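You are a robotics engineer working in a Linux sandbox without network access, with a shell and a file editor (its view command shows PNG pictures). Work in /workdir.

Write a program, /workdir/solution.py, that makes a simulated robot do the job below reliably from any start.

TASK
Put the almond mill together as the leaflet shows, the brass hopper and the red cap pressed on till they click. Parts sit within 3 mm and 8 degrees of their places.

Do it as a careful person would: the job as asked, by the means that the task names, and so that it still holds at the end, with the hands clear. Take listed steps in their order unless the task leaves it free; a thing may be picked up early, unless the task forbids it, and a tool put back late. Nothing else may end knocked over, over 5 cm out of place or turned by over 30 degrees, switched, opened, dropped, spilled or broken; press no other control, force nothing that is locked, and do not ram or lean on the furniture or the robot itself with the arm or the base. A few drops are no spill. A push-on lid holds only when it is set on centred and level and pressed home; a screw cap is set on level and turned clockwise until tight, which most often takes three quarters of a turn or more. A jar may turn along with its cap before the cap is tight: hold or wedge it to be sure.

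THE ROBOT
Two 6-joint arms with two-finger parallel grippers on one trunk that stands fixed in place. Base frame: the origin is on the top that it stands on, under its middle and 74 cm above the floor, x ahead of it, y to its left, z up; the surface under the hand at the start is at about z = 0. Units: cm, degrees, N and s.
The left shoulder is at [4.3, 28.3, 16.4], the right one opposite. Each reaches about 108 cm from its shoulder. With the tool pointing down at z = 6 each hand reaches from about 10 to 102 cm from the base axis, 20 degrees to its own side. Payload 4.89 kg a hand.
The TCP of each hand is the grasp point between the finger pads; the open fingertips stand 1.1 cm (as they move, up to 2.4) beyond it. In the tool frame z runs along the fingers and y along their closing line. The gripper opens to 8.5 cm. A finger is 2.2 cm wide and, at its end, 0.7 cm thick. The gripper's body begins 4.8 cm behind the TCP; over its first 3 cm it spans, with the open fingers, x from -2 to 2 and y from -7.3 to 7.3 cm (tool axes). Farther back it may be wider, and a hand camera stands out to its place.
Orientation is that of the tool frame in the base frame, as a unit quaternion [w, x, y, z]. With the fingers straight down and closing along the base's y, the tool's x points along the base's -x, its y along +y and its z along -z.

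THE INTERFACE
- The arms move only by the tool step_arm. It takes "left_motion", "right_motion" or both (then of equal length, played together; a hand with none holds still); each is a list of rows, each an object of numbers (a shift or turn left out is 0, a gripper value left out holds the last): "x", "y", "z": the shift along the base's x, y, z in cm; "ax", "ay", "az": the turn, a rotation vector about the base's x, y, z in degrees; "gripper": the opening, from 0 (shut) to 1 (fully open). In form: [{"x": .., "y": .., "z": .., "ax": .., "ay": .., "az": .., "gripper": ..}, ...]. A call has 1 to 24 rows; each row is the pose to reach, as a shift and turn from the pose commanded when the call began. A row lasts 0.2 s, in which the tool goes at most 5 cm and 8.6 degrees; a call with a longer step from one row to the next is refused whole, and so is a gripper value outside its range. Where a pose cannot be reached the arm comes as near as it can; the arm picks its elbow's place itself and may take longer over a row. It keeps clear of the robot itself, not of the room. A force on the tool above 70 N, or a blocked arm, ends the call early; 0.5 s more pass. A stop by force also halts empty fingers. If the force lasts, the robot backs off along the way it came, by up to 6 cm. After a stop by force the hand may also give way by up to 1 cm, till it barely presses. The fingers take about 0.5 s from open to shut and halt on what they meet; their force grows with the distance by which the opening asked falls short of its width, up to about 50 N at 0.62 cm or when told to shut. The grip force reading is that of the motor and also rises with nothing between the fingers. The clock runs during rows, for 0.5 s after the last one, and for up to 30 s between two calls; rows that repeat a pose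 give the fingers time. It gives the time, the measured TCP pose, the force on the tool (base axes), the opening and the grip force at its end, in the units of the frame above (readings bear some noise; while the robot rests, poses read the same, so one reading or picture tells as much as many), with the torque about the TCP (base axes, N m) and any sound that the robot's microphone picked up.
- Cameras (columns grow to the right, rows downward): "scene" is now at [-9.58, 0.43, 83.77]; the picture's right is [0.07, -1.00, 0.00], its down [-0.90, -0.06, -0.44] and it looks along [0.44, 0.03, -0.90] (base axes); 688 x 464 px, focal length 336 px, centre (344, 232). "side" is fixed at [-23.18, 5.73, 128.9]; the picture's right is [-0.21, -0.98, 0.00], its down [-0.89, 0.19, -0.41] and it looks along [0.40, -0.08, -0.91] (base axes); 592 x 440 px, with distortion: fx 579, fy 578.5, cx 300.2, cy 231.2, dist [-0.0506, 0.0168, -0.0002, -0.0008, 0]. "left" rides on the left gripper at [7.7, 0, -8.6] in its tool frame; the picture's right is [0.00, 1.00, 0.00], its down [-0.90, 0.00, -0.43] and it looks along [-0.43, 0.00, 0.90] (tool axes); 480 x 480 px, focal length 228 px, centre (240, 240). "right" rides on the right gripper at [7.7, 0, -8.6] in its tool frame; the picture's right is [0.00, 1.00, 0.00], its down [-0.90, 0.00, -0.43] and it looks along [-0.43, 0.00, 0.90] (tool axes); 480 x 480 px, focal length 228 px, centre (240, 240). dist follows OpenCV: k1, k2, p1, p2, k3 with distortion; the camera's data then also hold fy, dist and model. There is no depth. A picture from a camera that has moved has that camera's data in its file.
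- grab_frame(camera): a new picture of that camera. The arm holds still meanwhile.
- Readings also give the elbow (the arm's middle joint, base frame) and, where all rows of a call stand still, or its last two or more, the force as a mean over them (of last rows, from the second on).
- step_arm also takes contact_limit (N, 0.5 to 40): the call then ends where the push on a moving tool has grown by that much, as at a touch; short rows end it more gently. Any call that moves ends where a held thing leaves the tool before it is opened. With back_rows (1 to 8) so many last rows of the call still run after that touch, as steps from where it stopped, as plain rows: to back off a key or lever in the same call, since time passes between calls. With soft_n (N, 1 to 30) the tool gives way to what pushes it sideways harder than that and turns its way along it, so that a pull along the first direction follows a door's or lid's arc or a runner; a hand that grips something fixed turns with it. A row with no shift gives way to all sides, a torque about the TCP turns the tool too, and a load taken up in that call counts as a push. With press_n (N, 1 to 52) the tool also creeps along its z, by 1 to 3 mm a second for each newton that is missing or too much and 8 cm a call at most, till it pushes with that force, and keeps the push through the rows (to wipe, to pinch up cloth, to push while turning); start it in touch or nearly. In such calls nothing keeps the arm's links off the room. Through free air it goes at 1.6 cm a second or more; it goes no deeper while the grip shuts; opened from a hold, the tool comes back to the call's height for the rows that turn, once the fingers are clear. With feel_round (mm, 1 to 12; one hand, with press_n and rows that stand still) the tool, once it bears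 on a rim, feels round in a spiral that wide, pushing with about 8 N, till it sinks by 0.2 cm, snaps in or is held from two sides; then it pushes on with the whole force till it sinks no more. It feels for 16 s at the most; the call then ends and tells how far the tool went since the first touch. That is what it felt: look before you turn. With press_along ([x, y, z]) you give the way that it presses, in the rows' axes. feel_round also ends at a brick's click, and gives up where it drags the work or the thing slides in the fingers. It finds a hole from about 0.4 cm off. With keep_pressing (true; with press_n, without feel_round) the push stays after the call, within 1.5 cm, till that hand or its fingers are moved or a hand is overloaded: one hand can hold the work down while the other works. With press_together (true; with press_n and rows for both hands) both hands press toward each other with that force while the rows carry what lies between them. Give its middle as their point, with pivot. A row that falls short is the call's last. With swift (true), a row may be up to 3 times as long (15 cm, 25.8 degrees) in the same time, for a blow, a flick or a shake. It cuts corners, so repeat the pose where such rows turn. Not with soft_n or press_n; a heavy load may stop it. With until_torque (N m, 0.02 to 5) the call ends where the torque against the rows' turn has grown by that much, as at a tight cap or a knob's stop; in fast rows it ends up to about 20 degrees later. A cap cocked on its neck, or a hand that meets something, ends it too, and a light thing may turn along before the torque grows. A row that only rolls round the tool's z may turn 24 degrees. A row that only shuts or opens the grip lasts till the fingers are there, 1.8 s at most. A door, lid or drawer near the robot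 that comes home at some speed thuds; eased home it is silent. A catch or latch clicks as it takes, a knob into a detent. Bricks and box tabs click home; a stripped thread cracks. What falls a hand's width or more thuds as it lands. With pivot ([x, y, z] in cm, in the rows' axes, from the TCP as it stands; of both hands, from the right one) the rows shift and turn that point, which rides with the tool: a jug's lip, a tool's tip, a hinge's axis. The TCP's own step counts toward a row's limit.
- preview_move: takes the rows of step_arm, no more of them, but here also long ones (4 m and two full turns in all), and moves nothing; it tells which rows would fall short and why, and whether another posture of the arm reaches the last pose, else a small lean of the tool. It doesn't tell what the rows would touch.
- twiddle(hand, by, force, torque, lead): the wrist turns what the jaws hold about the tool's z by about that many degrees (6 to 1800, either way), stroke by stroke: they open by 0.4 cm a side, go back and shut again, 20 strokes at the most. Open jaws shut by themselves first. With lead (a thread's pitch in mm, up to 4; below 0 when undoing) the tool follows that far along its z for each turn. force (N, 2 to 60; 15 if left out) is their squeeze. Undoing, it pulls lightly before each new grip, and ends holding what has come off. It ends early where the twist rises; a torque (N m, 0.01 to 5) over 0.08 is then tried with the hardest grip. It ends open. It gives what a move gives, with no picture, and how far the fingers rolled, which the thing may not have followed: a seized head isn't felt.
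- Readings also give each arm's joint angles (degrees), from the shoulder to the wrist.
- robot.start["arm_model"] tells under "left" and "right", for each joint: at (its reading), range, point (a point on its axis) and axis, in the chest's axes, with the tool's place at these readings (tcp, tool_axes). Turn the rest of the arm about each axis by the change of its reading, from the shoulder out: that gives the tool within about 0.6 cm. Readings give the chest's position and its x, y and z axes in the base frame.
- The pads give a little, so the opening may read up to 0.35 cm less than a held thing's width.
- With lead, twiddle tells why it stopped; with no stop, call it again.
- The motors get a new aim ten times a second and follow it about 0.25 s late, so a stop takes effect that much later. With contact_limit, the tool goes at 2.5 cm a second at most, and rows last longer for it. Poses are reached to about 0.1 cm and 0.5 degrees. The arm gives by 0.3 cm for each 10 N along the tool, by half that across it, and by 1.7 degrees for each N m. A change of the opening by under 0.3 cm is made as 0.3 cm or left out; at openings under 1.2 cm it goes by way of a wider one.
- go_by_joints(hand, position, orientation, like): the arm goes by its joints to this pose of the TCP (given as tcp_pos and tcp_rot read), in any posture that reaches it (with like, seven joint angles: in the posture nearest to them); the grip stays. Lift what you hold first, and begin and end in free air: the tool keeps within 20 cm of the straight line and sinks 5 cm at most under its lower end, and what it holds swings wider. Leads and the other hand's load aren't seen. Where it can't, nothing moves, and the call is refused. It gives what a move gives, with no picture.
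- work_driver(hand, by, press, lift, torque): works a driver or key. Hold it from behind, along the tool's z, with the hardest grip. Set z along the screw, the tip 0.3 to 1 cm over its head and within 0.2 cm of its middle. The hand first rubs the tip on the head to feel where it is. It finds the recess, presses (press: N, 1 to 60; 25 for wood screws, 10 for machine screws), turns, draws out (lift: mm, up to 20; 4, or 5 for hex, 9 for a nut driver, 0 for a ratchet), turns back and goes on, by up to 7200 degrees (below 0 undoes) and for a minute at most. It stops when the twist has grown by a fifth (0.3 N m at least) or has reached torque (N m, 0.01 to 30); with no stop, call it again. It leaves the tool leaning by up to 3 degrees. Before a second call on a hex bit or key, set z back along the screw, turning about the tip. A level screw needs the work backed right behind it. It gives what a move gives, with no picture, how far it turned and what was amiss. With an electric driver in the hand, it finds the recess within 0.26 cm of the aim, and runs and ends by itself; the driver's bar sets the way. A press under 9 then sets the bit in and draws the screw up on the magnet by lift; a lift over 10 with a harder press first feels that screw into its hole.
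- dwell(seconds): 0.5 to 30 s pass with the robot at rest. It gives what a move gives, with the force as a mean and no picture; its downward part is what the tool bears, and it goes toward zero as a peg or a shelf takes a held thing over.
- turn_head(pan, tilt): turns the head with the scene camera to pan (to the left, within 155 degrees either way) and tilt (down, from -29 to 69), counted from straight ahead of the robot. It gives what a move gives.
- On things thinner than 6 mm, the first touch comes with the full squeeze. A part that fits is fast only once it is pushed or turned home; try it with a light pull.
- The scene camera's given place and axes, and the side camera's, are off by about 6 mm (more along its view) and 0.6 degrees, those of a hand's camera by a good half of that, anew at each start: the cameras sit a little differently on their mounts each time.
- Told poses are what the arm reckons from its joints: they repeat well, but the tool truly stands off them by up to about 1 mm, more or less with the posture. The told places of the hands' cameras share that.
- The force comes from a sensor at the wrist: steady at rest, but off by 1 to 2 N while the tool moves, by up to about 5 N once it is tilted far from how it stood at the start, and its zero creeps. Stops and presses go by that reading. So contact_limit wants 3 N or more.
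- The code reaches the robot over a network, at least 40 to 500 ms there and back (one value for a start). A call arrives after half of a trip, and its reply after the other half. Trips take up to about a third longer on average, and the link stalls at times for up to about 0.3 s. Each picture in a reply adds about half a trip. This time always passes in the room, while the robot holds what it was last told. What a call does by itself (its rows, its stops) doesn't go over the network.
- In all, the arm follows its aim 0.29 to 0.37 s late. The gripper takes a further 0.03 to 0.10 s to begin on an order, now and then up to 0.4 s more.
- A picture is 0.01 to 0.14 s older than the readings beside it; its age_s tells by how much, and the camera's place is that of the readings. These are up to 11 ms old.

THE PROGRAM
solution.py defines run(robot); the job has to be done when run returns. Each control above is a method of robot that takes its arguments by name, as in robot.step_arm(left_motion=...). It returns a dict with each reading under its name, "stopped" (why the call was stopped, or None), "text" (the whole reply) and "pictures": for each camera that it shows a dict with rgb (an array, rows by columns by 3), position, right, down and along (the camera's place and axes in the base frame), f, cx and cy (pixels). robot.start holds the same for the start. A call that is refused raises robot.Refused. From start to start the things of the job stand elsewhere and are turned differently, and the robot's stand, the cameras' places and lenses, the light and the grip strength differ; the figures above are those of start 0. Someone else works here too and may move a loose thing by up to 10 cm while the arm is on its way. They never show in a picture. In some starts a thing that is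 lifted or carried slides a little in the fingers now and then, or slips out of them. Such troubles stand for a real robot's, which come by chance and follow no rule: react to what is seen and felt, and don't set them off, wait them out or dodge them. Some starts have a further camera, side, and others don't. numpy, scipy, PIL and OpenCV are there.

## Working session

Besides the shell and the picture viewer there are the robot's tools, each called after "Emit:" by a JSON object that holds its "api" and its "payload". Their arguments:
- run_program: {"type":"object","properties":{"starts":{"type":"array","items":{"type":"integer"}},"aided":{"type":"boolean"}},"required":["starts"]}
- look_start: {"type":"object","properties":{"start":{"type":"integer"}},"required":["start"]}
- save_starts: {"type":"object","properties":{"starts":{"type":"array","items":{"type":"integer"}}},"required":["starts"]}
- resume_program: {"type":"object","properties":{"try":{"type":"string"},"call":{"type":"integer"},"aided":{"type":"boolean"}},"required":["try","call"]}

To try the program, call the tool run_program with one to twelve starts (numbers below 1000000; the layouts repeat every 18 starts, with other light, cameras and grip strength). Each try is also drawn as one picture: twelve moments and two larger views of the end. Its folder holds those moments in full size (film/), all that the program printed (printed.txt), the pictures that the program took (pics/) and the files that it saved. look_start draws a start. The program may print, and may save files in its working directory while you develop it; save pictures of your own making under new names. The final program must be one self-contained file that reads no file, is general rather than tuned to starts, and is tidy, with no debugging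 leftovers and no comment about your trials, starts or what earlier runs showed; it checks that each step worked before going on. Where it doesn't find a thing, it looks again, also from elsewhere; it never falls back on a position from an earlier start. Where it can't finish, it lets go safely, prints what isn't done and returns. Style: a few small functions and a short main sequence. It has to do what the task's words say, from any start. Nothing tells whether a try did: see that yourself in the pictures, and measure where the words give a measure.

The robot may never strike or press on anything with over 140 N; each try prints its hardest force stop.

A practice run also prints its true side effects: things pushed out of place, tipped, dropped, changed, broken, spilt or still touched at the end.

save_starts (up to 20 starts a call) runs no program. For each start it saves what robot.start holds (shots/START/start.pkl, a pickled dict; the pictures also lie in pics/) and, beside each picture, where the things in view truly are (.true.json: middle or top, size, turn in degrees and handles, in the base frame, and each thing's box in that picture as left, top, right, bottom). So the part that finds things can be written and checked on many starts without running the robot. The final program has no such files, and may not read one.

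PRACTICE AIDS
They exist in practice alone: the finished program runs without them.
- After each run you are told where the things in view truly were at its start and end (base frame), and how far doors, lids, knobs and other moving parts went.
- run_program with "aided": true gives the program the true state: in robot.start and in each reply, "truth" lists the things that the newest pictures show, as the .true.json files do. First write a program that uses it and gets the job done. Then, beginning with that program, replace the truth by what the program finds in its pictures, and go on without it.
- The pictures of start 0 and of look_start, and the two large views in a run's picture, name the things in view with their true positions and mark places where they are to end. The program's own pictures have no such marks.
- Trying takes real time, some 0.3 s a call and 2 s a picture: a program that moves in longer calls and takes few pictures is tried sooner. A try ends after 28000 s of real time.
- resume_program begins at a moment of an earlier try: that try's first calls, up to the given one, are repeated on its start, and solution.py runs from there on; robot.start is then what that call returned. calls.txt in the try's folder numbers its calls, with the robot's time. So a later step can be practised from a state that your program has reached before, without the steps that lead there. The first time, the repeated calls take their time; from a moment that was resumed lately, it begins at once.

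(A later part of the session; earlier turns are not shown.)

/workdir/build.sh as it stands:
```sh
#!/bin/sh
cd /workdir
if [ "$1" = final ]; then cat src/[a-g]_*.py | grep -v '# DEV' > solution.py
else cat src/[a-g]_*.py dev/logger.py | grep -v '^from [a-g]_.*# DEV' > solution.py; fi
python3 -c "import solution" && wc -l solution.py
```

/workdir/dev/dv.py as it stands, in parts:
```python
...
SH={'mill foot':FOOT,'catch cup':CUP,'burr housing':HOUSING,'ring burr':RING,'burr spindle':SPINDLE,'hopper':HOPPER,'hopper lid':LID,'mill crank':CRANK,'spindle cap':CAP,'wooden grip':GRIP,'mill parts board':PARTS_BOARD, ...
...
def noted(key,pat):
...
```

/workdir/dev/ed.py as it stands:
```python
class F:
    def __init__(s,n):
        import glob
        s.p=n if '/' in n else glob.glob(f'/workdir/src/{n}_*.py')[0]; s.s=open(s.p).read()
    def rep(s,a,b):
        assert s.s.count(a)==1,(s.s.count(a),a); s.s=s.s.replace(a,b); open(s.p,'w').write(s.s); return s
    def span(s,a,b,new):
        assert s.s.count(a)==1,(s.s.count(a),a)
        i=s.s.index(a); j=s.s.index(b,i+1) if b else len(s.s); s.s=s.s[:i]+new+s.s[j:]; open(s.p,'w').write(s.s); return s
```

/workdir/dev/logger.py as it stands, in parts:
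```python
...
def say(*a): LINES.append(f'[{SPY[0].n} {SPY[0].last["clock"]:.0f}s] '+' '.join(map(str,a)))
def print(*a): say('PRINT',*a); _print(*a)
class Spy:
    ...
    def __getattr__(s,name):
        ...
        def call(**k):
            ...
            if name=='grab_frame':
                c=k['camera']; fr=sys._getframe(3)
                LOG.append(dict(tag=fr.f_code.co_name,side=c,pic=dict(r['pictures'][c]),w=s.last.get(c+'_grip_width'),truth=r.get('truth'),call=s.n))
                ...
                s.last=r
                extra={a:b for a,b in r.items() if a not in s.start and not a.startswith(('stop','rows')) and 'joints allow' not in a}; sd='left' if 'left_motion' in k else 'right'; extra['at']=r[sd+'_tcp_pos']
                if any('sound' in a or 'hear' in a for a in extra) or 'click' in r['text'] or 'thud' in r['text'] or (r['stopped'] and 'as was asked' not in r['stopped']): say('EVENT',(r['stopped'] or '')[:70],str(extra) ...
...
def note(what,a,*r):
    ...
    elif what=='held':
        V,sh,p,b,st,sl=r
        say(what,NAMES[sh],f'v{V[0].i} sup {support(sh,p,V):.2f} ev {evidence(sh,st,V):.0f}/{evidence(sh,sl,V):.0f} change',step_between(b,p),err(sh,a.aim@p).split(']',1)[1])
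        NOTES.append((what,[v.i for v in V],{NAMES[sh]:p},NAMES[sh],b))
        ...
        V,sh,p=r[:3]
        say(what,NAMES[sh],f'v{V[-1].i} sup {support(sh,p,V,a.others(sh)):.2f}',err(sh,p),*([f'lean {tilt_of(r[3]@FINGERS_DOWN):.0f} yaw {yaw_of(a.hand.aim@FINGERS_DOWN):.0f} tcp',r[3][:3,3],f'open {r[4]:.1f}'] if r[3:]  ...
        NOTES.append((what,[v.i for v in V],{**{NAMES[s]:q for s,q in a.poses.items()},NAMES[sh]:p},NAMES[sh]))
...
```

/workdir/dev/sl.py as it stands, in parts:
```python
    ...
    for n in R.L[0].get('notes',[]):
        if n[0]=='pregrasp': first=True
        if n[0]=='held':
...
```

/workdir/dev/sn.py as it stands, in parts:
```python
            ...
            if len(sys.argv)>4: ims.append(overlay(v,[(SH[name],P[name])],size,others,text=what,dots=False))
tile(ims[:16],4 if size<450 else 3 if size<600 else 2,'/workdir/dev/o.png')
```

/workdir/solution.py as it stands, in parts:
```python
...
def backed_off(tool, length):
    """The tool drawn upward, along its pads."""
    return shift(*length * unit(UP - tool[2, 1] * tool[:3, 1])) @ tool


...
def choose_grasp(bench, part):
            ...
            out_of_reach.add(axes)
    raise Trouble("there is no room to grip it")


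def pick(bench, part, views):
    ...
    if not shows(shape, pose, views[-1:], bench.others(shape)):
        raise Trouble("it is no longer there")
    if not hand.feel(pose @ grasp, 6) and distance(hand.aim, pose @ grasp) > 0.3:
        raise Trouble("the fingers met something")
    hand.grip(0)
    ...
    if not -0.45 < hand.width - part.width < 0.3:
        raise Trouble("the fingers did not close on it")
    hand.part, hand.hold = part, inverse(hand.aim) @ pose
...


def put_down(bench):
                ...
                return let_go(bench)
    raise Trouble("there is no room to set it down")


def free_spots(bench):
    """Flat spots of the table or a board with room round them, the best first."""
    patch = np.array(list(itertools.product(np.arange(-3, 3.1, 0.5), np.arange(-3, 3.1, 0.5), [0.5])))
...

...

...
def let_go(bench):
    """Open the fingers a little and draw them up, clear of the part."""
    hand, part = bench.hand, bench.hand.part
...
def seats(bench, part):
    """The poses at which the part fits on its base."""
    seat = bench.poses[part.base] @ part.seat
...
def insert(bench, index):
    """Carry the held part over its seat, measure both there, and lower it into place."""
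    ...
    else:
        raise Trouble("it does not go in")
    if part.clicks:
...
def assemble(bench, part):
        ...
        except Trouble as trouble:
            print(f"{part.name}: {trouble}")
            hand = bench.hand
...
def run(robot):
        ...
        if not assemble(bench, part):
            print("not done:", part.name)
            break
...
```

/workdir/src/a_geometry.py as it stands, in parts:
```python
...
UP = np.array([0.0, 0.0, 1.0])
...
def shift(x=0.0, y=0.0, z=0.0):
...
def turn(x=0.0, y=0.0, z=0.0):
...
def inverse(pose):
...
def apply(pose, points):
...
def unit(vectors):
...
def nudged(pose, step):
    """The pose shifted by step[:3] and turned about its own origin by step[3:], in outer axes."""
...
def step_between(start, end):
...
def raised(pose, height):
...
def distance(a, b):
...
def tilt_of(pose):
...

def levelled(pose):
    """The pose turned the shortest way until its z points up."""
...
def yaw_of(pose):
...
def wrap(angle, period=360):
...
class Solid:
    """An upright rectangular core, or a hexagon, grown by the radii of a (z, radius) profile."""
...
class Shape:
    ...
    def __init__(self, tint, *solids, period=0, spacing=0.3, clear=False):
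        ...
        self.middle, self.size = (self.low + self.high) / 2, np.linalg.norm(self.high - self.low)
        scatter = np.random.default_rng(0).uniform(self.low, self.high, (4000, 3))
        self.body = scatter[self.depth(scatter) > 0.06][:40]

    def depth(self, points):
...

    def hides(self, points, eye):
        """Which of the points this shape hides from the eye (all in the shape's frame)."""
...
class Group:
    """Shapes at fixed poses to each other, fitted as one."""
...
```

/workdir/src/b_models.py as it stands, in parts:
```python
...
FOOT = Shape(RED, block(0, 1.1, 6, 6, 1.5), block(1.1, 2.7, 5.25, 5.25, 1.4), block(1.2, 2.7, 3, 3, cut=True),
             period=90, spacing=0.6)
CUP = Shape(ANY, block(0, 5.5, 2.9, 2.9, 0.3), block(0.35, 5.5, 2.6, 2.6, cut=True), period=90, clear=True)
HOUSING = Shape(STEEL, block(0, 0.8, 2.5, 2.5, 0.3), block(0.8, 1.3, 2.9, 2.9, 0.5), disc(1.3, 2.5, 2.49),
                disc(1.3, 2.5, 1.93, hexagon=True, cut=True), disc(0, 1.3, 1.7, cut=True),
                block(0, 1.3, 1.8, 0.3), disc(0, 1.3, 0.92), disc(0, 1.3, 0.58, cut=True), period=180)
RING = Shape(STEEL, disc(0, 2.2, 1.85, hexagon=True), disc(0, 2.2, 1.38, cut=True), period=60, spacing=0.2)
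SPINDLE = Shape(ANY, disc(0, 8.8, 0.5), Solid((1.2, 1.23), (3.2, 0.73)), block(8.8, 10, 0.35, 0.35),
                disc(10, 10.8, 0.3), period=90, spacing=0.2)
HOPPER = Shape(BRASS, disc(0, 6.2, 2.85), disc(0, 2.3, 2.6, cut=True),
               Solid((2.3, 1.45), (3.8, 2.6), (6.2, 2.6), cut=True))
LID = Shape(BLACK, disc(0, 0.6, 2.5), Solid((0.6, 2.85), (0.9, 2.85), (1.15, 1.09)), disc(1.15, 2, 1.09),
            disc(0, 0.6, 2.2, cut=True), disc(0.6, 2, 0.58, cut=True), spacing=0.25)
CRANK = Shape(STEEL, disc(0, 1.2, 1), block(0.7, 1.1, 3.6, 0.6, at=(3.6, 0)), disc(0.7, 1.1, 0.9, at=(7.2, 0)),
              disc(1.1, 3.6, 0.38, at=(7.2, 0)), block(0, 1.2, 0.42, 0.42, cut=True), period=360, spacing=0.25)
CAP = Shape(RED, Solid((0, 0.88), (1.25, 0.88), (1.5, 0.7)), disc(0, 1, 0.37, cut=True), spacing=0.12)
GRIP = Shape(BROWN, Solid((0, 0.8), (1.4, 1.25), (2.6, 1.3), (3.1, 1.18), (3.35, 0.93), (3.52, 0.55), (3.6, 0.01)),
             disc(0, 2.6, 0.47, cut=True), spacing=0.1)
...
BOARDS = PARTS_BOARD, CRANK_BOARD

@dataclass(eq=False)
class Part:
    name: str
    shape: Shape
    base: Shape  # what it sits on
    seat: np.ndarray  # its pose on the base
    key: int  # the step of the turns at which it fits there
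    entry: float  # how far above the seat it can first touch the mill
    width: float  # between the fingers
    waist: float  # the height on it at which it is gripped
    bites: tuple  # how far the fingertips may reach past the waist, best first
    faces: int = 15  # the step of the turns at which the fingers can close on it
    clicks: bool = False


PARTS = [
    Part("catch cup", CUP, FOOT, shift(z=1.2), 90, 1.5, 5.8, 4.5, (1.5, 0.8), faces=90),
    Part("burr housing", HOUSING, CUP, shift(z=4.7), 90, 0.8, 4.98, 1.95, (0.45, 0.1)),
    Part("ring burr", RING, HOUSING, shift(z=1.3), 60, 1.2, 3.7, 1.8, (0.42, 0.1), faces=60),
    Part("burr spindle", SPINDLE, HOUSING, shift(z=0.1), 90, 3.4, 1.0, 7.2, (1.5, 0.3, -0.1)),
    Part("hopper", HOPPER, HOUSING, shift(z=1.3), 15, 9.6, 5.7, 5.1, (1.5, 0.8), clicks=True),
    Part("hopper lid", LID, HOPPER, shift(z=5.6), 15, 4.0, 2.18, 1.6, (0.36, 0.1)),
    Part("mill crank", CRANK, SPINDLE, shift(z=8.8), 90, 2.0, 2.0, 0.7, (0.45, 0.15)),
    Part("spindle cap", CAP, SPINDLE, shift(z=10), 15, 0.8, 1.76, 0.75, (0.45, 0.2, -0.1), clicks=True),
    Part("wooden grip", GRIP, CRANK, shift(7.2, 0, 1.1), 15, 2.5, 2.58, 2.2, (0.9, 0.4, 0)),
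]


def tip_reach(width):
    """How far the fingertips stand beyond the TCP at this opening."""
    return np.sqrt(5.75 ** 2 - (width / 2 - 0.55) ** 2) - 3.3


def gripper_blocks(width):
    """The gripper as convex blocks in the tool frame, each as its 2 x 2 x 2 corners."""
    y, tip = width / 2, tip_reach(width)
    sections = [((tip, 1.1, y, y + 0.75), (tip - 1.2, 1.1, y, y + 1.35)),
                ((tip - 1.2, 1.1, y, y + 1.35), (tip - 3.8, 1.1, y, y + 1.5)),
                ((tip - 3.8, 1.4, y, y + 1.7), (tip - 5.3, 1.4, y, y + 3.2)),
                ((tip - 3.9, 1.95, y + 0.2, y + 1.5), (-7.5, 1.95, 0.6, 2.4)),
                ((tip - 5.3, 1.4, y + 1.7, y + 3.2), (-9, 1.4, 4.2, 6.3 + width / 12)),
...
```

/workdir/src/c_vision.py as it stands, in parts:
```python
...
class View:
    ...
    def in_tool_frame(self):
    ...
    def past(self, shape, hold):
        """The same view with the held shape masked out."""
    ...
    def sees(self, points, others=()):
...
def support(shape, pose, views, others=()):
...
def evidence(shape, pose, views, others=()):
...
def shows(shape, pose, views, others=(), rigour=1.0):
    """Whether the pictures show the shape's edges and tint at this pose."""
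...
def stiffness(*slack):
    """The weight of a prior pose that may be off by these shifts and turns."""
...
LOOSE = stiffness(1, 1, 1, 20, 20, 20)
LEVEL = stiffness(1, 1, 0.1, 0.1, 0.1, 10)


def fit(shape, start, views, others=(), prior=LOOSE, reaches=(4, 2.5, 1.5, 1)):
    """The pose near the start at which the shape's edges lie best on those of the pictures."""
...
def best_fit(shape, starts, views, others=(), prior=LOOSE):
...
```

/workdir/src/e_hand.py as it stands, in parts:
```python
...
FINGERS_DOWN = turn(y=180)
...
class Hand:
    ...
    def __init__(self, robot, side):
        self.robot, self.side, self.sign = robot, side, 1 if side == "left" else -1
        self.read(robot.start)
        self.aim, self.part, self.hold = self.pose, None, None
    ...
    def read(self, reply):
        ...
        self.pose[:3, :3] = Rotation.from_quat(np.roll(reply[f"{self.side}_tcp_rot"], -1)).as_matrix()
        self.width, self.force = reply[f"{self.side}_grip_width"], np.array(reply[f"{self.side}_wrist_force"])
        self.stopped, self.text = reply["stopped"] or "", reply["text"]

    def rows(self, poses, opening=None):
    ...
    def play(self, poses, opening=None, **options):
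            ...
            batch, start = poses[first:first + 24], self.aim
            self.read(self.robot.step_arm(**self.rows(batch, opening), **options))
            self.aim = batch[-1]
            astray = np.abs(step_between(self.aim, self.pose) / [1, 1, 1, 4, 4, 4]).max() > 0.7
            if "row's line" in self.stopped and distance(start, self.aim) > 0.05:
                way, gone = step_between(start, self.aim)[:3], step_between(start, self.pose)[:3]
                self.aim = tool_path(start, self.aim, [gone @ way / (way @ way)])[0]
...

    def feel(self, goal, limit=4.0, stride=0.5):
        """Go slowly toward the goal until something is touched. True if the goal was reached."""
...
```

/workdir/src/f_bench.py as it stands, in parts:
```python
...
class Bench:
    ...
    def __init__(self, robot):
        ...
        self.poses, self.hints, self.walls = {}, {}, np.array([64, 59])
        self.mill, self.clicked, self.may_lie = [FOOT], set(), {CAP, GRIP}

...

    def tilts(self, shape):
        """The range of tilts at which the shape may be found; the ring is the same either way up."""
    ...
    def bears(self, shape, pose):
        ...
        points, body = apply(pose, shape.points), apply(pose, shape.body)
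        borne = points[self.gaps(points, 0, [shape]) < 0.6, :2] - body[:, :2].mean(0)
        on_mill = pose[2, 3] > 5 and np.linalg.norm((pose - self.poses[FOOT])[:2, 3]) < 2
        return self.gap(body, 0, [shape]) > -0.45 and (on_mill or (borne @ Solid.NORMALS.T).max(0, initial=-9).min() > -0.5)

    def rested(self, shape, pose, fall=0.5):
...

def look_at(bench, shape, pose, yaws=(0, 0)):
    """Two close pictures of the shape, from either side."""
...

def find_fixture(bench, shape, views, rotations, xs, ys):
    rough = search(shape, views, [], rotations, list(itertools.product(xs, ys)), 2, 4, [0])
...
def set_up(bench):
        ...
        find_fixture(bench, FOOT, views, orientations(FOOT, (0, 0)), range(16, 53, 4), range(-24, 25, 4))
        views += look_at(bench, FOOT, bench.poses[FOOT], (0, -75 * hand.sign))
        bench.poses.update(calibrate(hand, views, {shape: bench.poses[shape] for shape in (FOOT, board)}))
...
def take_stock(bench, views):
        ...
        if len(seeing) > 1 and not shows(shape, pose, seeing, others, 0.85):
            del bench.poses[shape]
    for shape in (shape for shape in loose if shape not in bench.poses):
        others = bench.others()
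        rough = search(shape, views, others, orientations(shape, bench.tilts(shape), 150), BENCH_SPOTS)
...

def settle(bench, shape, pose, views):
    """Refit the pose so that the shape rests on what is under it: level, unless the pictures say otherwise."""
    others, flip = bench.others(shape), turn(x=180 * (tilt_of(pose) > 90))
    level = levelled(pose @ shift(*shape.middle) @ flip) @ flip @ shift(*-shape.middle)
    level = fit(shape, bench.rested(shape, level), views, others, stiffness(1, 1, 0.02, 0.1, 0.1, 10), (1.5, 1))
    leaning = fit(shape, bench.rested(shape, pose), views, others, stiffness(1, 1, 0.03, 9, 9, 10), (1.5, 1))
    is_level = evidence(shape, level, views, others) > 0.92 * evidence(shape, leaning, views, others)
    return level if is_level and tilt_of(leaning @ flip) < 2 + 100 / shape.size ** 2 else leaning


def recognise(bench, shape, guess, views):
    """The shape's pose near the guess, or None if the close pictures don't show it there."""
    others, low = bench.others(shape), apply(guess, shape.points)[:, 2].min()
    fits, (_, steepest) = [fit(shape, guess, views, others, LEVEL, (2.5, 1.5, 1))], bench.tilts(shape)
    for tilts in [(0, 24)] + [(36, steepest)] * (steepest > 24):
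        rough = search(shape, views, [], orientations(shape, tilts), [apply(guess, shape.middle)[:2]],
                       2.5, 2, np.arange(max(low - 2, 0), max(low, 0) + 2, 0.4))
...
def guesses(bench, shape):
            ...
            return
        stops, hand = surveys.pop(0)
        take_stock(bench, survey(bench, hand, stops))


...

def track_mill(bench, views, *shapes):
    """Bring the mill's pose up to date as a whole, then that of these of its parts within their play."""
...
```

```bash
cd /workdir; cp -r src src_v1; cat > dev/p.py <<'EOF'
from ed import F
F('a').rep('''        scatter = np.random.default_rng(0).uniform(self.low, self.high, (4000, 3))
        self.body = scatter[self.depth(scatter) > 0.06][:40]
''','''        scatter = np.random.default_rng(0).uniform(self.low, self.high, (30000, 3))
        self.body, self.centre = scatter[self.depth(scatter) > 0.06][:40], scatter[self.depth(scatter) > 0].mean(0)
''').rep('''    def hides(self, points, eye):''','''    def toppled(self, pose):
        """The pose turned about the centre of mass as the shape would topple on a flat top."""
        pose, leans = pose @ shift(*self.centre), np.pad(Solid.NORMALS, [(1, 0), (0, 1)])
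        for step in np.radians([4] * 24 + [1] * 6 + [0.2] * 6):
            ups = unit(UP + step * leans)
            up = ups[(ups @ pose[:3, :3] @ (self.points - self.centre).T).min(1).argmax()]
            pose = nudged(pose, np.r_[0, 0, 0, np.degrees(np.cross(up, UP))])
        return pose @ shift(*-self.centre)

    def hides(self, points, eye):''').rep('''def levelled(pose):''','''def tilt_between(a, b):
    return tilt_of(inverse(a) @ b)


def levelled(pose):''')
F('b').span('@dataclass(eq=False)','def tip_reach','''@dataclass(eq=False)
class Handle:
    """A place at which the fingers can close on a part: along the pose's x, turned in steps about its z."""
    pose: np.ndarray
    width: float
    bites: tuple  # how far the fingertips may reach past the place, best first
    step: int = 15


def by_ends(length):
    return Handle(shift(z=length / 2) @ turn(y=90), length, (0.6, 0.2), 180)


@dataclass(eq=False)
class Part:
    name: str
    shape: Shape
    base: Shape  # what it sits on
    seat: np.ndarray  # its pose on the base
    key: int  # the step of the turns at which it fits there
    entry: float  # the height above the seat at which it can first snag
    guided: float  # the height from which it slides home by itself
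    handles: list  # the first serves to put it on, the others only to move it or turn it over
    pusher: float = None  # the opening at which the fingertips press it home, if it has to click


PARTS = [
    Part("catch cup", CUP, FOOT, shift(z=1.2), 90, 1.5, 0.7,
         [Handle(shift(z=4.5), 5.8, (1.5, 0.8), 90), Handle(shift(z=2.75), 5.8, (0.8, 0, -0.8), 90)]),
    Part("burr housing", HOUSING, CUP, shift(z=4.7), 90, 0.8, 0.3,
         [Handle(shift(z=1.95), 4.98, (0.45, 0.1)), Handle(shift(z=1.05), 5.8, (0.9, 0.4, 0), 90), by_ends(2.5)]),
    Part("ring burr", RING, HOUSING, shift(z=1.3), 60, 1.2, 0.4,
         [Handle(shift(z=1.8), 3.7, (0.42, 0.1), 60), Handle(shift(z=1.1) @ turn(z=30), 4.27, (0.8, 0.3), 60),
          by_ends(2.2)]),
    Part("burr spindle", SPINDLE, HOUSING, shift(z=0.1), 15, 3.4, 0.6,
         [Handle(shift(z=7.2), 1.0, (1.5, 0.3, -0.1)), Handle(shift(z=4.8), 1.0, (0.6, 0.3))]),
    Part("hopper", HOPPER, HOUSING, shift(z=1.3), 15, 1.2, 0.5,
         [Handle(shift(z=5.1), 5.7, (1.5, 0.8)), Handle(shift(z=3.1), 5.7, (0.8, 0, -0.8)), by_ends(6.2)], 4.6),
    Part("hopper lid", LID, HOPPER, shift(z=5.6), 15, 4.0, 0.3,
         [Handle(shift(z=1.6), 2.18, (0.36, 0.1)), Handle(shift(z=0.75), 5.7, (0.6, 0.2)), by_ends(2)]),
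    Part("mill crank", CRANK, SPINDLE, shift(z=8.8), 90, 2.0, 0.25,
         [Handle(shift(z=0.7), 2.0, (0.45, 0.15)), Handle(shift(7.2, 0, 2.7), 0.76, (0.6, 0.25, -0.1))]),
    Part("spindle cap", CAP, SPINDLE, shift(z=10.15), 15, 0.7, 0.35,
         [Handle(shift(z=0.75), 1.76, (0.45, 0.2, -0.1)), by_ends(1.5)], 0),
    Part("wooden grip", GRIP, CRANK, shift(7.2, 0, 1.1), 15, 2.5, 1.2,
         [Handle(shift(z=2.2), 2.58, (0.9, 0.4, 0)), by_ends(3.6)]),
]


''')
F('e').rep("self.robot, self.side, self.sign = robot, side, 1 if side == \"left\" else -1\n","self.robot, self.side, self.sign, self.heard = robot, side, 1 if side == \"left\" else -1, \"\"\n"
).rep('''        self.width, self.force = reply[f"{self.side}_grip_width"], np.array(reply[f"{self.side}_wrist_force"])
        self.stopped, self.text = reply["stopped"] or "", reply["text"]
''','''        self.width, self.stopped = reply[f"{self.side}_grip_width"], reply["stopped"] or ""
        self.force = np.array(reply[f"{self.side}_wrist_force"])  # DEV
        self.heard += reply.get("heard") or ""
''').rep('''            self.read(self.robot.step_arm(**self.rows(batch, opening), **options))
''','''            try:
                self.read(self.robot.step_arm(**self.rows(batch, opening), **options))
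            except self.robot.Refused as refusal:
                raise Trouble(f"a move was refused: {refusal}") from refusal
''').rep('''    def feel(self, goal, limit=4.0, stride=0.5):''','''    def feel(self, goal, limit=3.5, stride=0.12):''')
F('f').rep("self.mill, self.clicked, self.may_lie = [FOOT], set(), {CAP, GRIP}","self.mill, self.may_lie = [FOOT], {CAP, GRIP}"
).rep('''    def tilts(self, shape):''','''    def heard(self, sound):
        return sum(hand.heard.count(sound) for hand in self.hands)

    def clicks(self):
        """How many parts have snapped home and not popped off again."""
        return self.heard("snap") + self.heard("click") - self.heard("pop")

    def tilts(self, shape):''').rep('''        borne = points[self.gaps(points, 0, [shape]) < 0.6, :2] - body[:, :2].mean(0)
        on_mill = pose[2, 3] > 5 and np.linalg.norm((pose - self.poses[FOOT])[:2, 3]) < 2
        return self.gap(body, 0, [shape]) > -0.45 and (on_mill or (borne @ Solid.NORMALS.T).max(0, initial=-9).min() > -0.5)
''','''        props = (points - apply(pose, shape.centre))[self.gaps(points, 0, [shape]) < 0.6, :2]
        propped = (props @ Solid.NORMALS.T).max(0, initial=-9).min() > -0.5
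        on_mill = pose[2, 3] > 5 and np.linalg.norm((pose - self.poses[FOOT])[:2, 3]) < 2
        return self.gap(body, 0, [shape]) > -0.45 and (on_mill or propped)

    def is_flat(self, outline, height, ignored=()):
        """Whether there is nothing but a flat top at this height under the outline's points."""
        probes = np.c_[outline[:, :2], np.full(len(outline), height + 0.5)]
        return np.abs(self.gaps(probes, 0.5, ignored)).max() < 0.15
''').span('def look_at(','def find_fixture','''def top_of(shape, pose):
    return np.r_[apply(pose, shape.middle)[:2], apply(pose, shape.points)[:, 2].max()]


def look_from(bench, point, stands):
    """Pictures taken with the tool at each stand about the point, or as near to it as there is room."""
    hand, views = bench.hand, []
    for stand in stands:
        tool = shift(*point) @ stand
        tool[:2, 3] = np.minimum(tool[:2, 3], bench.walls - [10, 16])
        tool[:3, 3] += hand.cramp(raised(tool, -8))
        while bench.room(tool, OPEN) < 2.5 and tool[2, 3] < 36:
            tool = raised(tool, 1.5)
        bench.travel(tool, OPEN)
        views.append(hand.view())
    return views


def look_at(bench, shape, pose, swing=0):
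    """Two close pictures of the shape, from either side; for the second the hand swings round it."""
    top, height = top_of(shape, pose), 5 + 0.5 * shape.size
    aside = 5.5 if bench.hand.aim[1, 3] > top[1] else -5.5
    return look_from(bench, top, [tool_pose([7.5, aside, height]), turn(z=swing) @ tool_pose([2, -aside, height])])


''').rep("(0, -75 * hand.sign))","-75 * hand.sign)").span('def settle(','def recognise','''def settle(bench, shape, pose, views):
    """Refit the pose so that the shape rests on what is under it, as far as the pictures agree."""
    others, fine = bench.others(shape), (1.5, 1)
    free = fit(shape, pose, views, others, reaches=fine)
    leaning = fit(shape, bench.rested(shape, pose), views, others, stiffness(1, 1, 0.03, 9, 9, 10), fine)
    stable = fit(shape, bench.rested(shape, shape.toppled(pose)), views, others, STANDING, (2.5, *fine))
    for_free, for_leaning, for_stable = (evidence(shape, pose, views, others) for pose in (free, leaning, stable))
    points = apply(stable, shape.points)
    if bench.is_flat(points, points[:, 2].min(), [shape]) and for_stable > 0.7 * for_free:
        return stable
    if tilt_between(stable, leaning) < 2 + 200 / shape.size ** 2 and for_stable > max(0.92 * for_leaning, 0.8 * for_free):
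        return stable
    return leaning if for_leaning > 0.8 * for_free else free


''').rep('''            del bench.poses[shape]
        else:''','''            del bench.poses[shape]
            bench.may_lie.add(shape)
        else:''').rep('''        stops, hand = surveys.pop(0)
''','''        stops, hand = surveys.pop(0)
        bench.may_lie.add(shape)
''').rep('''            del bench.poses[shape]
            bench.may_lie.add(shape)
''','''            del bench.poses[shape]
''').span('def track_mill','', '''def track_mill(bench, views):
    """Bring the mill's pose up to date as a whole."""
    foot, loose = bench.poses[FOOT], bench.others(*bench.mill)
    whole = Group([(shape, inverse(foot) @ bench.poses[shape]) for shape in bench.mill])
    moved = fit(whole, foot, views, loose, stiffness(0.5, 0.5, 0.1, 0.02, 0.02, 3))
    if support(whole, moved, views, loose) < 0.35:
        spots = [foot[:2, 3] + offset for offset in itertools.product(range(-12, 13, 4), repeat=2)]
        rough = search(FOOT, views, [], orientations(FOOT, (0, 0)), spots, 2, 4, [0])[:8]
        turned = [pose @ turn(z=90 * round((yaw_of(foot) - yaw_of(pose)) / 90)) for pose in rough]
        moved = best_fit(whole, turned + [foot], views, loose, LEVEL)
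        note("mill searched", bench, views, FOOT, moved)  # DEV
    bench.whole = support(whole, moved, views, loose)  # DEV
    if support(whole, moved, views, loose) < 0.3:
        raise Trouble("the mill does not show")
    for shape, pose in whole.members:
        bench.poses[shape] = moved @ pose


def measure_spindle(bench):
    """Find from very near where the spindle's top stands and how its square is turned."""
    top = top_of(SPINDLE, bench.poses[SPINDLE])
    views = look_from(bench, top, [tool_pose([7.5, aside, -3]) for aside in (-3, 3)])
    track_mill(bench, views)
    starts = [bench.poses[SPINDLE] @ turn(z=yaw) for yaw in range(-45, 45, 15)]
    bench.poses[SPINDLE] = best_fit(SPINDLE, starts, views, bench.others(SPINDLE), STANDING)
    note("spindle", bench, views, SPINDLE, bench.poses[SPINDLE])  # DEV


def track_held(hand):
    """Bring the held part's pose up to date, in case it slid down in the fingers. Gives the view past it."""
    shape, view = hand.part.shape, hand.view()
    views, firm, options = [view.in_tool_frame()], stiffness(0.15, 0.15, 0.03, 0.7, 0.25 * shape.size, 3), []
    for slide in np.arange(0, 1.4, 0.15):
        start = shift(*-slide * view.tool[2, :3]) @ hand.hold
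        hold = fit(shape, start, views, prior=firm)
        options.append((support(shape, hold, views) - 0.5 * abs((hold - start)[0, 3]) - 0.07 * (slide > 0), hold))
    before = hand.hold  # DEV
    hand.hold = max(options, key=lambda option: option[0])[1]
    note("held", hand, views, shape, hand.hold, before, options)  # DEV
    if not shows(shape, hand.hold, views, rigour=0.6):
        raise Trouble("it has turned in the fingers")
    return view.past(shape, hand.hold)
''')
F('c').rep("LEVEL = stiffness(1, 1, 0.1, 0.1, 0.1, 10)\n","LEVEL = stiffness(1, 1, 0.1, 0.1, 0.1, 10)\nSTANDING = stiffness(1, 1, 0.02, 0.1, 0.1, 10)\nSEATED = stiffness(0.1, 0.1, 0.02, 0.5, 0.5, 4)\n")
F('/workdir/dev/logger.py').rep("V,sh,p,b,st,sl=r","V,sh,p,b,op=r").rep("ev {evidence(sh,st,V):.0f}/{evidence(sh,sl,V):.0f}","sc {op[0][0]:.2f}/{max(o[0] for o in op[1:]):.2f}").rep("c=k['camera']; fr","r.get('heard') and say('EVENT picture',r['heard']); c=k['camera']; fr").rep("and 'joints allow' not in a}","and 'joints allow' not in a and 'mean force' not in a}")
EOF
./py p.py
cat > src/g_job.py <<'EOF'
from f_bench import *  # DEV


# ---------------------------------------------------------------- picking up and setting down

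def backed_off(tool, length):
    """The tool drawn upward, along its pads."""
    return shift(*length * unit(UP - tool[2, 1] * tool[:3, 1])) @ tool


def clear_of(tool, shape, pose):
    return backed_off(tool, max(3, top_of(shape, pose)[2] - tool[2, 3] + 4.5))


def grasps(hand, part, pose):
    """Handles, openings and tool poses that would grip the part, the most like a grip on its top first."""
    found = []
    for handle in part.handles:
        for side, lean in itertools.product(range(0, 360, handle.step), range(-170, 181, 10)):
            tool = pose @ handle.pose @ tool_pose([0, 0, 0], side + 90, lean)
            cost = hand.strain(tool) + tilt_between(pose, tool @ FINGERS_DOWN) / 8 + 4 * (handle is not part.handles[0])
            if cost < np.inf:
                for bite, aside, spare in itertools.product(handle.bites, (0, -0.35, 0.35), (2.4, 1.4, 0.7)):
                    found.append((cost + 0.5 * handle.bites.index(bite) + abs(aside) + 1 / spare, handle,
                                  min(handle.width + spare, OPEN), tool @ shift(aside, 0, bite - tip_reach(handle.width))))
    return [grasp[1:] for grasp in sorted(found, key=lambda grasp: grasp[0])]


def choose_grasp(bench, part):
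    out_of_reach = set()
    for handle, opening, tool in grasps(bench.hand, part, bench.poses[part.shape]):
        axes = tool[:3, :3].tobytes()
        if (axes not in out_of_reach and bench.room(tool, handle.width + 0.4) > 0.07
                and all(bench.room(backed_off(tool, length), opening + 0.3) > 0.1 for length in range(5))
                and all(bench.room(raised(backed_off(tool, 4), rise), opening) > 0.1 for rise in range(2, 19, 2))):
            if bench.hand.reaches(backed_off(tool, 5), backed_off(tool, -0.5)):
                return handle, opening, tool
            out_of_reach.add(axes)
    raise Trouble("there is no room to grip it")


def pick(bench, part, views):
    """Grip the part and lift it clear. True if it can be put on the mill as it is held."""
    hand, shape = bench.hand, part.shape
    handle, opening, tool = choose_grasp(bench, part)
    grasp = inverse(bench.poses[shape]) @ tool
    bench.travel(clear_of(tool, shape, bench.poses[shape]), opening)
    view, others = hand.view(), bench.others(shape)
    pose = fit(shape, bench.poses[shape], views + [view], others, SEATED, (1.5, 1))
    note("pregrasp", bench, [view], shape, pose, grasp, opening, part.handles.index(handle))  # DEV
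    if view.sees(apply(pose, shape.body), others).mean() > 0.3 and not shows(shape, pose, [view], others, 0.85):
        raise Trouble("it is no longer there")
    if not hand.feel(pose @ grasp, 6, 0.5) and distance(hand.aim, pose @ grasp) > 0.3:
        raise Trouble("the fingers met something")
    hand.grip(0)
    note("gripped", hand)  # DEV
    if not -0.45 < hand.width - handle.width < 0.3:
        hand.grip(max(opening, hand.width + 0.7))
        raise Trouble("the fingers did not close on it")
    hand.part, hand.hold = part, inverse(hand.aim) @ pose
    del bench.poses[shape]
    hand.move(raised(hand.aim, 3), stride=1)
    return handle is part.handles[0] and tilt_of(grasp @ FINGERS_DOWN) < (56 if shape is SPINDLE else 25)


def free_spots(bench):
    """Flat spots of the table or a board with room round them, the best first."""
    patch = np.array(list(itertools.product(np.arange(-3.5, 3.6, 0.5), repeat=2)))
    things = np.vstack([apply(pose, shape.points) for shape, pose in bench.others(*BOARDS)])
    spots = np.array(list(itertools.product(range(22, 47, 2), bench.hand.sign * np.arange(0, 39, 2), (0, 1))))

    def cost(spot):
        spread = np.linalg.norm((things - spot)[:, :2], axis=1).min()
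        cramp = np.linalg.norm(bench.hand.cramp(tool_pose(spot - 25 * UP)))
        return np.linalg.norm(spot - bench.hand.aim[:3, 3]) / 10 - min(spread, 9) + cramp

    return sorted((spot for spot in spots if bench.is_flat(patch + spot[:2], spot[2])), key=cost)[:20]


def set_down_poses(bench):
    """Tool poses that would set the held part on a free spot, those that leave it most nearly upright first."""
    hand, shape, options, spots = bench.hand, bench.hand.part.shape, [], free_spots(bench)
    for pitch in range(-55, 56, 5):
        released = tool_pose([0, 0, 0], 0, pitch) @ hand.hold
        fallen = shape.toppled(released)
        for yaw in range(-90, 91, 30):
            tool = tool_pose([0, 0, 0], yaw, pitch)
            options.append((tilt_of(fallen) / 8 + tilt_between(released, fallen) / 10 + hand.strain(tool), tool))
    for _, tool in sorted(options, key=lambda option: option[0]):
        points = apply(tool @ hand.hold, shape.points)
        goals = (shift(*spot - np.r_[points.mean(0)[:2], points[:, 2].min()]) @ tool for spot in spots)
        roomy = (goal for goal in goals if bench.gap(apply(goal @ hand.hold, shape.points) + UP) > 0.9
                 and all(bench.room(raised(goal, rise), hand.width + 1.5) > 0 for rise in (0.4, 2, 4, 7, 10, 13)))
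        yield from itertools.islice(roomy, 2)


def put_down(bench):
    hand = bench.hand
    goal = next((goal for goal in set_down_poses(bench) if hand.reaches(raised(goal, 5), goal)), None)
    if goal is None:
        raise Trouble("there is no room to set it down")
    bench.travel(raised(goal, 3))
    hand.feel(raised(goal, -0.2), stride=0.2)
    note(f"put down at {hand.aim[:3, 3]} tool tilt {tilt_of(goal @ FINGERS_DOWN):.0f} part {tilt_of(goal @ hand.hold):.0f}", hand)  # DEV
    let_go(bench)


def let_go(bench):
    """Open the fingers a little and draw them up, clear of the part."""
    hand, shape = bench.hand, bench.hand.part.shape
    bench.poses[shape], hand.part = hand.aim @ hand.hold, None
    hand.play([hand.aim] * 2, hand.width + 1.2)
    hand.move(clear_of(hand.aim, shape, bench.poses[shape]), stride=1.2)


def get_clear(bench):
    """Free the hand of what it holds and draw it back from what it is near."""
    hand = bench.hand
    if hand.part or bench.room(hand.aim, hand.width) < 1:
        hand.move(backed_off(hand.aim, 4), stride=1)
    if hand.part:
        put_down(bench)


# ---------------------------------------------------------------- putting together

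SPIRAL = [0.055 * index ** 0.5 * np.array([np.cos(2.4 * index), np.sin(2.4 * index)]) for index in range(24)]


def seats(bench, part):
    """The poses at which the part fits on its base."""
    seat = bench.poses[part.base] @ part.seat
    return [(seat if part.base is CRANK else levelled(seat)) @ turn(z=yaw) for yaw in range(0, 360, part.key)]


def is_seated(bench, part, views):
    """Whether the pictures show the part in its seat as well as anywhere else; if so, that is its pose from now on."""
    shape, found = part.shape, bench.poses[part.shape]
    if distance(found, seats(bench, part)[0]) > 1.5:
        return False
    track_mill(bench, views)
    seat = min(seats(bench, part), key=lambda pose: abs(step_between(pose, found)[5]))
    others = bench.others(shape)
    for start in (seat, nudged(found, step_between(found, seat) * [1, 1, 1, 0, 0, 0])):
        home = fit(shape, start, views, others, SEATED, (2.5, 1.5, 1))
        miss = step_between(seat, home)
        note("seated?", part, miss, f"{evidence(shape, home, views, others):.0f}/{evidence(shape, found, views, others):.0f}", step_between(seat, found))  # DEV
        if (evidence(shape, home, views, others) > 0.88 * evidence(shape, found, views, others)
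                and np.linalg.norm(miss[:3]) < 0.3 and np.linalg.norm(miss[3:5]) < 8):
            bench.poses[shape] = home
            return True
    return False


def choose_seat(bench):
    """Which of the held part's seats the hand serves best; the crank is kept from overhanging the loose parts."""
    hand, part, options = bench.hand, bench.hand.part, []
    for index, seat in enumerate(seats(bench, part)):
        tool, far_end = seat @ inverse(hand.hold), apply(seat, 2 * part.shape.middle)[:2]
        crowding = sum(max(0, 14 - np.linalg.norm(far_end - pose[:2, 3])) for _, pose in bench.others(*bench.mill, *BOARDS))
        options.append((hand.strain(tool) + crowding / 3 + far_end[1] / 10, index, tool))
    for cost, index, tool in sorted(options):
        if (cost < np.inf and all(bench.room(raised(tool, rise), hand.width + 1.2) > 0.05 for rise in (0.3, 3, 6, 9))
                and hand.reaches(raised(tool, 8), tool)):
            return index
    raise Trouble("the hand cannot reach its seat as it is held")


def at_seat(bench, index, rise=0.0, aside=(0, 0), twist=0.0):
    """The tool pose that puts the held part on its seat, or this much off it."""
    seat = seats(bench, bench.hand.part)[index]
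    return shift(*aside, rise) @ seat @ turn(z=twist) @ inverse(bench.hand.hold)


def line_up(bench, index):
    """Carry the held part over its seat, measuring both on the way and there."""
    hand, part, views = bench.hand, bench.hand.part, []
    rise = max(top_of(shape, bench.poses[shape])[2] for shape in bench.mill) + 2.5 - seats(bench, part)[index][2, 3]
    for back in (6, 0):
        bench.travel(at_seat(bench, index, rise, -back * unit(at_seat(bench, index)[:2, 0])))
        views.append(track_held(hand))
        track_mill(bench, views)
    if part.base is not SPINDLE:
        bench.poses[part.base] = fit(part.base, bench.poses[part.base], views, bench.others(part.base), SEATED, (2.5, 1.5, 1))
    note(f"tracked {bench.whole:.2f}", bench, views, part.base, bench.poses[part.base])  # DEV


def lower(bench, index):
    """Lower the held part into its seat; where it snags, try again a little to the side."""
    hand, part = bench.hand, bench.hand.part
    depth = 0.15 if part.base is CRANK else -0.2
    hand.feel(at_seat(bench, index, part.entry + 0.4), 5, 0.5)
    for aside in SPIRAL:
        goal = at_seat(bench, index, depth, aside)
        hand.move(raised(goal, hand.aim[2, 3] - goal[2, 3]))
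        hand.feel(goal)
        note(f"lowered {aside} short {hand.aim[2, 3] - at_seat(bench, index)[2, 3]:.2f}", hand)  # DEV
        if hand.aim[2, 3] < at_seat(bench, index, part.guided)[2, 3]:
            return
        hand.move(raised(hand.aim, 0.4))
        track_held(hand)
    raise Trouble("it does not go in")


def square_crank(bench, index):
    """Turn the seated crank, and the spindle with it, square to the foot."""
    hand, hub = bench.hand, bench.hand.aim @ bench.hand.hold
    angle = wrap(yaw_of(bench.poses[FOOT]) - yaw_of(seats(bench, hand.part)[index]), 90)
    hand.move(hub @ turn(z=angle) @ inverse(hand.hold))
    bench.poses[SPINDLE] = bench.poses[SPINDLE] @ turn(z=angle)


def put_on(bench):
    index = choose_seat(bench)
    line_up(bench, index)
    lower(bench, index)
    if bench.hand.part.shape is CRANK:
        square_crank(bench, index)
    let_go(bench)


def press(bench, part):
    """Push the seated part down with the fingertips, harder and harder, until it clicks."""
    hand, before = bench.hand, bench.clicks()
    tips = top_of(part.shape, bench.poses[part.shape]) + (tip_reach(part.pusher) + 1.2) * UP
    tool = max((tool_pose(tips, yaw) for yaw in range(-90, 91, 15)),
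               key=lambda tool: min(bench.room(tool, part.pusher), 0.7) - hand.strain(tool) / 10)
    bench.travel(tool, part.pusher)
    if not hand.feel(raised(tool, -1.8), stride=0.2):
        for force in (20, 35, 52):
            hand.play([hand.aim] * 8, press_n=force)
            note(f"pressed {force} {hand.aim[2, 3] - tips[2] + 1.2:.2f}", hand)  # DEV
            if bench.clicks() > before:
                break
    hand.move(raised(hand.aim, 3), stride=0.6)


def clicks_due(part):
    return sum(earlier.pusher is not None for earlier in PARTS[:PARTS.index(part) + 1])


def advance(bench, part):
    """Look at the part and take the next step that it needs. True once it needs none."""
    get_clear(bench)
    views = locate(bench, part.shape)
    if is_seated(bench, part, views):
        if part.pusher is None or bench.clicks() >= clicks_due(part):
            return True
        press(bench, part)
        return False
    if part.base is SPINDLE:
        measure_spindle(bench)
    if pick(bench, part, views):
        put_on(bench)
    else:
        put_down(bench)
    return False


def assemble(bench, part):
    for _ in range(12):
        try:
            if advance(bench, part):
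                bench.mill.append(part.shape)
                return True
        except Trouble as trouble:
            print(f"{part.name}: {trouble}")
            if "nowhere" in str(trouble):
                return False
            if isinstance(trouble, Slipped):
                bench.poses[part.shape] = bench.rested(part.shape, bench.hand.aim @ bench.hand.hold, 40)
                bench.may_lie.add(part.shape)
    return False


def run(robot):
    bench = Bench(robot)
    set_up(bench)
    for part in PARTS:
        if not assemble(bench, part):
            print("not done:", part.name)
            break
    else:
        if bench.heard("pop"):
            for part in PARTS:
                if part.pusher is not None:
                    press(bench, part)
    get_clear(bench)
    bench.travel(bench.hand.rest)
EOF
python3 - <<'EOF'
import sys; sys.path.insert(0,'/workdir/dev')
from ed import F
F('/workdir/dev/logger.py').rep("f'open {r[4]:.1f}'","f'open {r[4]:.1f} handle {r[5]}'")
EOF
./build.sh
cat > dev/t1.py <<'EOF'
from dv import *
from f_bench import *
for p in PARTS:
    t=time.time(); print(p.name,p.shape.centre,[round(tilt_of(p.shape.toppled(turn(x=a)))) for a in range(0,181,15)],[round(tilt_of(p.shape.toppled(turn(y=a)))) for a in range(-170,181,40)],round((time.time()-t)/22,3))
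def e(b,sh,p):
    t=b.truth[[k for k in SH if SH[k] is sh][0]]; return f"{apply(p,sh.middle)-t['centre']} {tilt_of(p):.0f}/{t['tilt']}"
for key in ('013_start5','013_start108'):
  for b,sh,V in noted(key,'^located'):
    p=b.poses[sh]; q=settle(b,sh,fit(sh,p,V,b.others(sh),reaches=(1.5,1)),V)
    if distance(p,q)>.06 or tilt_between(p,q)>1: print(b.note[3],e(b,sh,p),'->',e(b,sh,q))
EOF
./py t1.py
```

```text
1385 solution.py
catch cup [ 0.04 -0.01  2.18] [0, 0, 0, 0, 90, 90, 90, 90, 90, 90, 180, 180, 180] [180, 90, 90, 0, 0, 0, 90, 90, 180] 0.003
burr housing [ 0.02 -0.01  0.96] [0, 0, 0, 0, 0, 0, 90, 109, 109, 180, 180, 180, 180] [180, 180, 90, 0, 0, 0, 0, 109, 180] 0.003
ring burr [ 0.02 -0.02  1.09] [0, 0, 0, 0, 0, 90, 90, 90, 180, 180, 180, 180, 180] [180, 180, 90, 0, 0, 0, 90, 90, 180] 0.002
burr spindle [ 0.   -0.01  3.85] [0, 96, 95, 96, 96, 96, 96, 95, 96, 96, 96, 95, 180] [95, 96, 96, 96, 95, 96, 96, 96, 96] 0.003
hopper [0.03 0.   2.97] [0, 0, 0, 90, 90, 90, 90, 90, 90, 90, 180, 180, 180] [180, 90, 90, 90, 0, 0, 90, 90, 180] 0.003
hopper lid [-0.01 -0.01  0.84] [0, 0, 0, 0, 0, 0, 180, 180, 180, 180, 180, 180, 180] [180, 180, 180, 0, 0, 0, 0, 180, 180] 0.003
mill crank [3.25 0.01 0.99] [6, 6, 6, 6, 90, 90, 90, 101, 96, 102, 90, 162, 163] [163, 163, 90, 6, 6, 6, 6, 97, 163] 0.002
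spindle cap [ 0.01 -0.    0.75] [0, 0, 0, 0, 90, 90, 90, 90, 90, 90, 180, 180, 180] [180, 90, 90, 90, 0, 0, 90, 90, 180] 0.002
wooden grip [ 0.01 -0.    1.94] [0, 0, 88, 88, 88, 88, 88, 88, 88, 88, 156, 172, 172] [172, 88, 88, 88, 0, 88, 88, 88, 158] 0.003
mill crank [-0.02  0.05  0.02] 0/0 -> [-0.04  0.01  0.04] 3/0
wooden grip [-0.15 -0.05  0.12] 11/0 -> [-0.09  0.08  0.01] 0/0
wooden grip [-0.09 -0.24  0.11] 12/0 -> [-0.02 -0.09  0.01] 0/0
```

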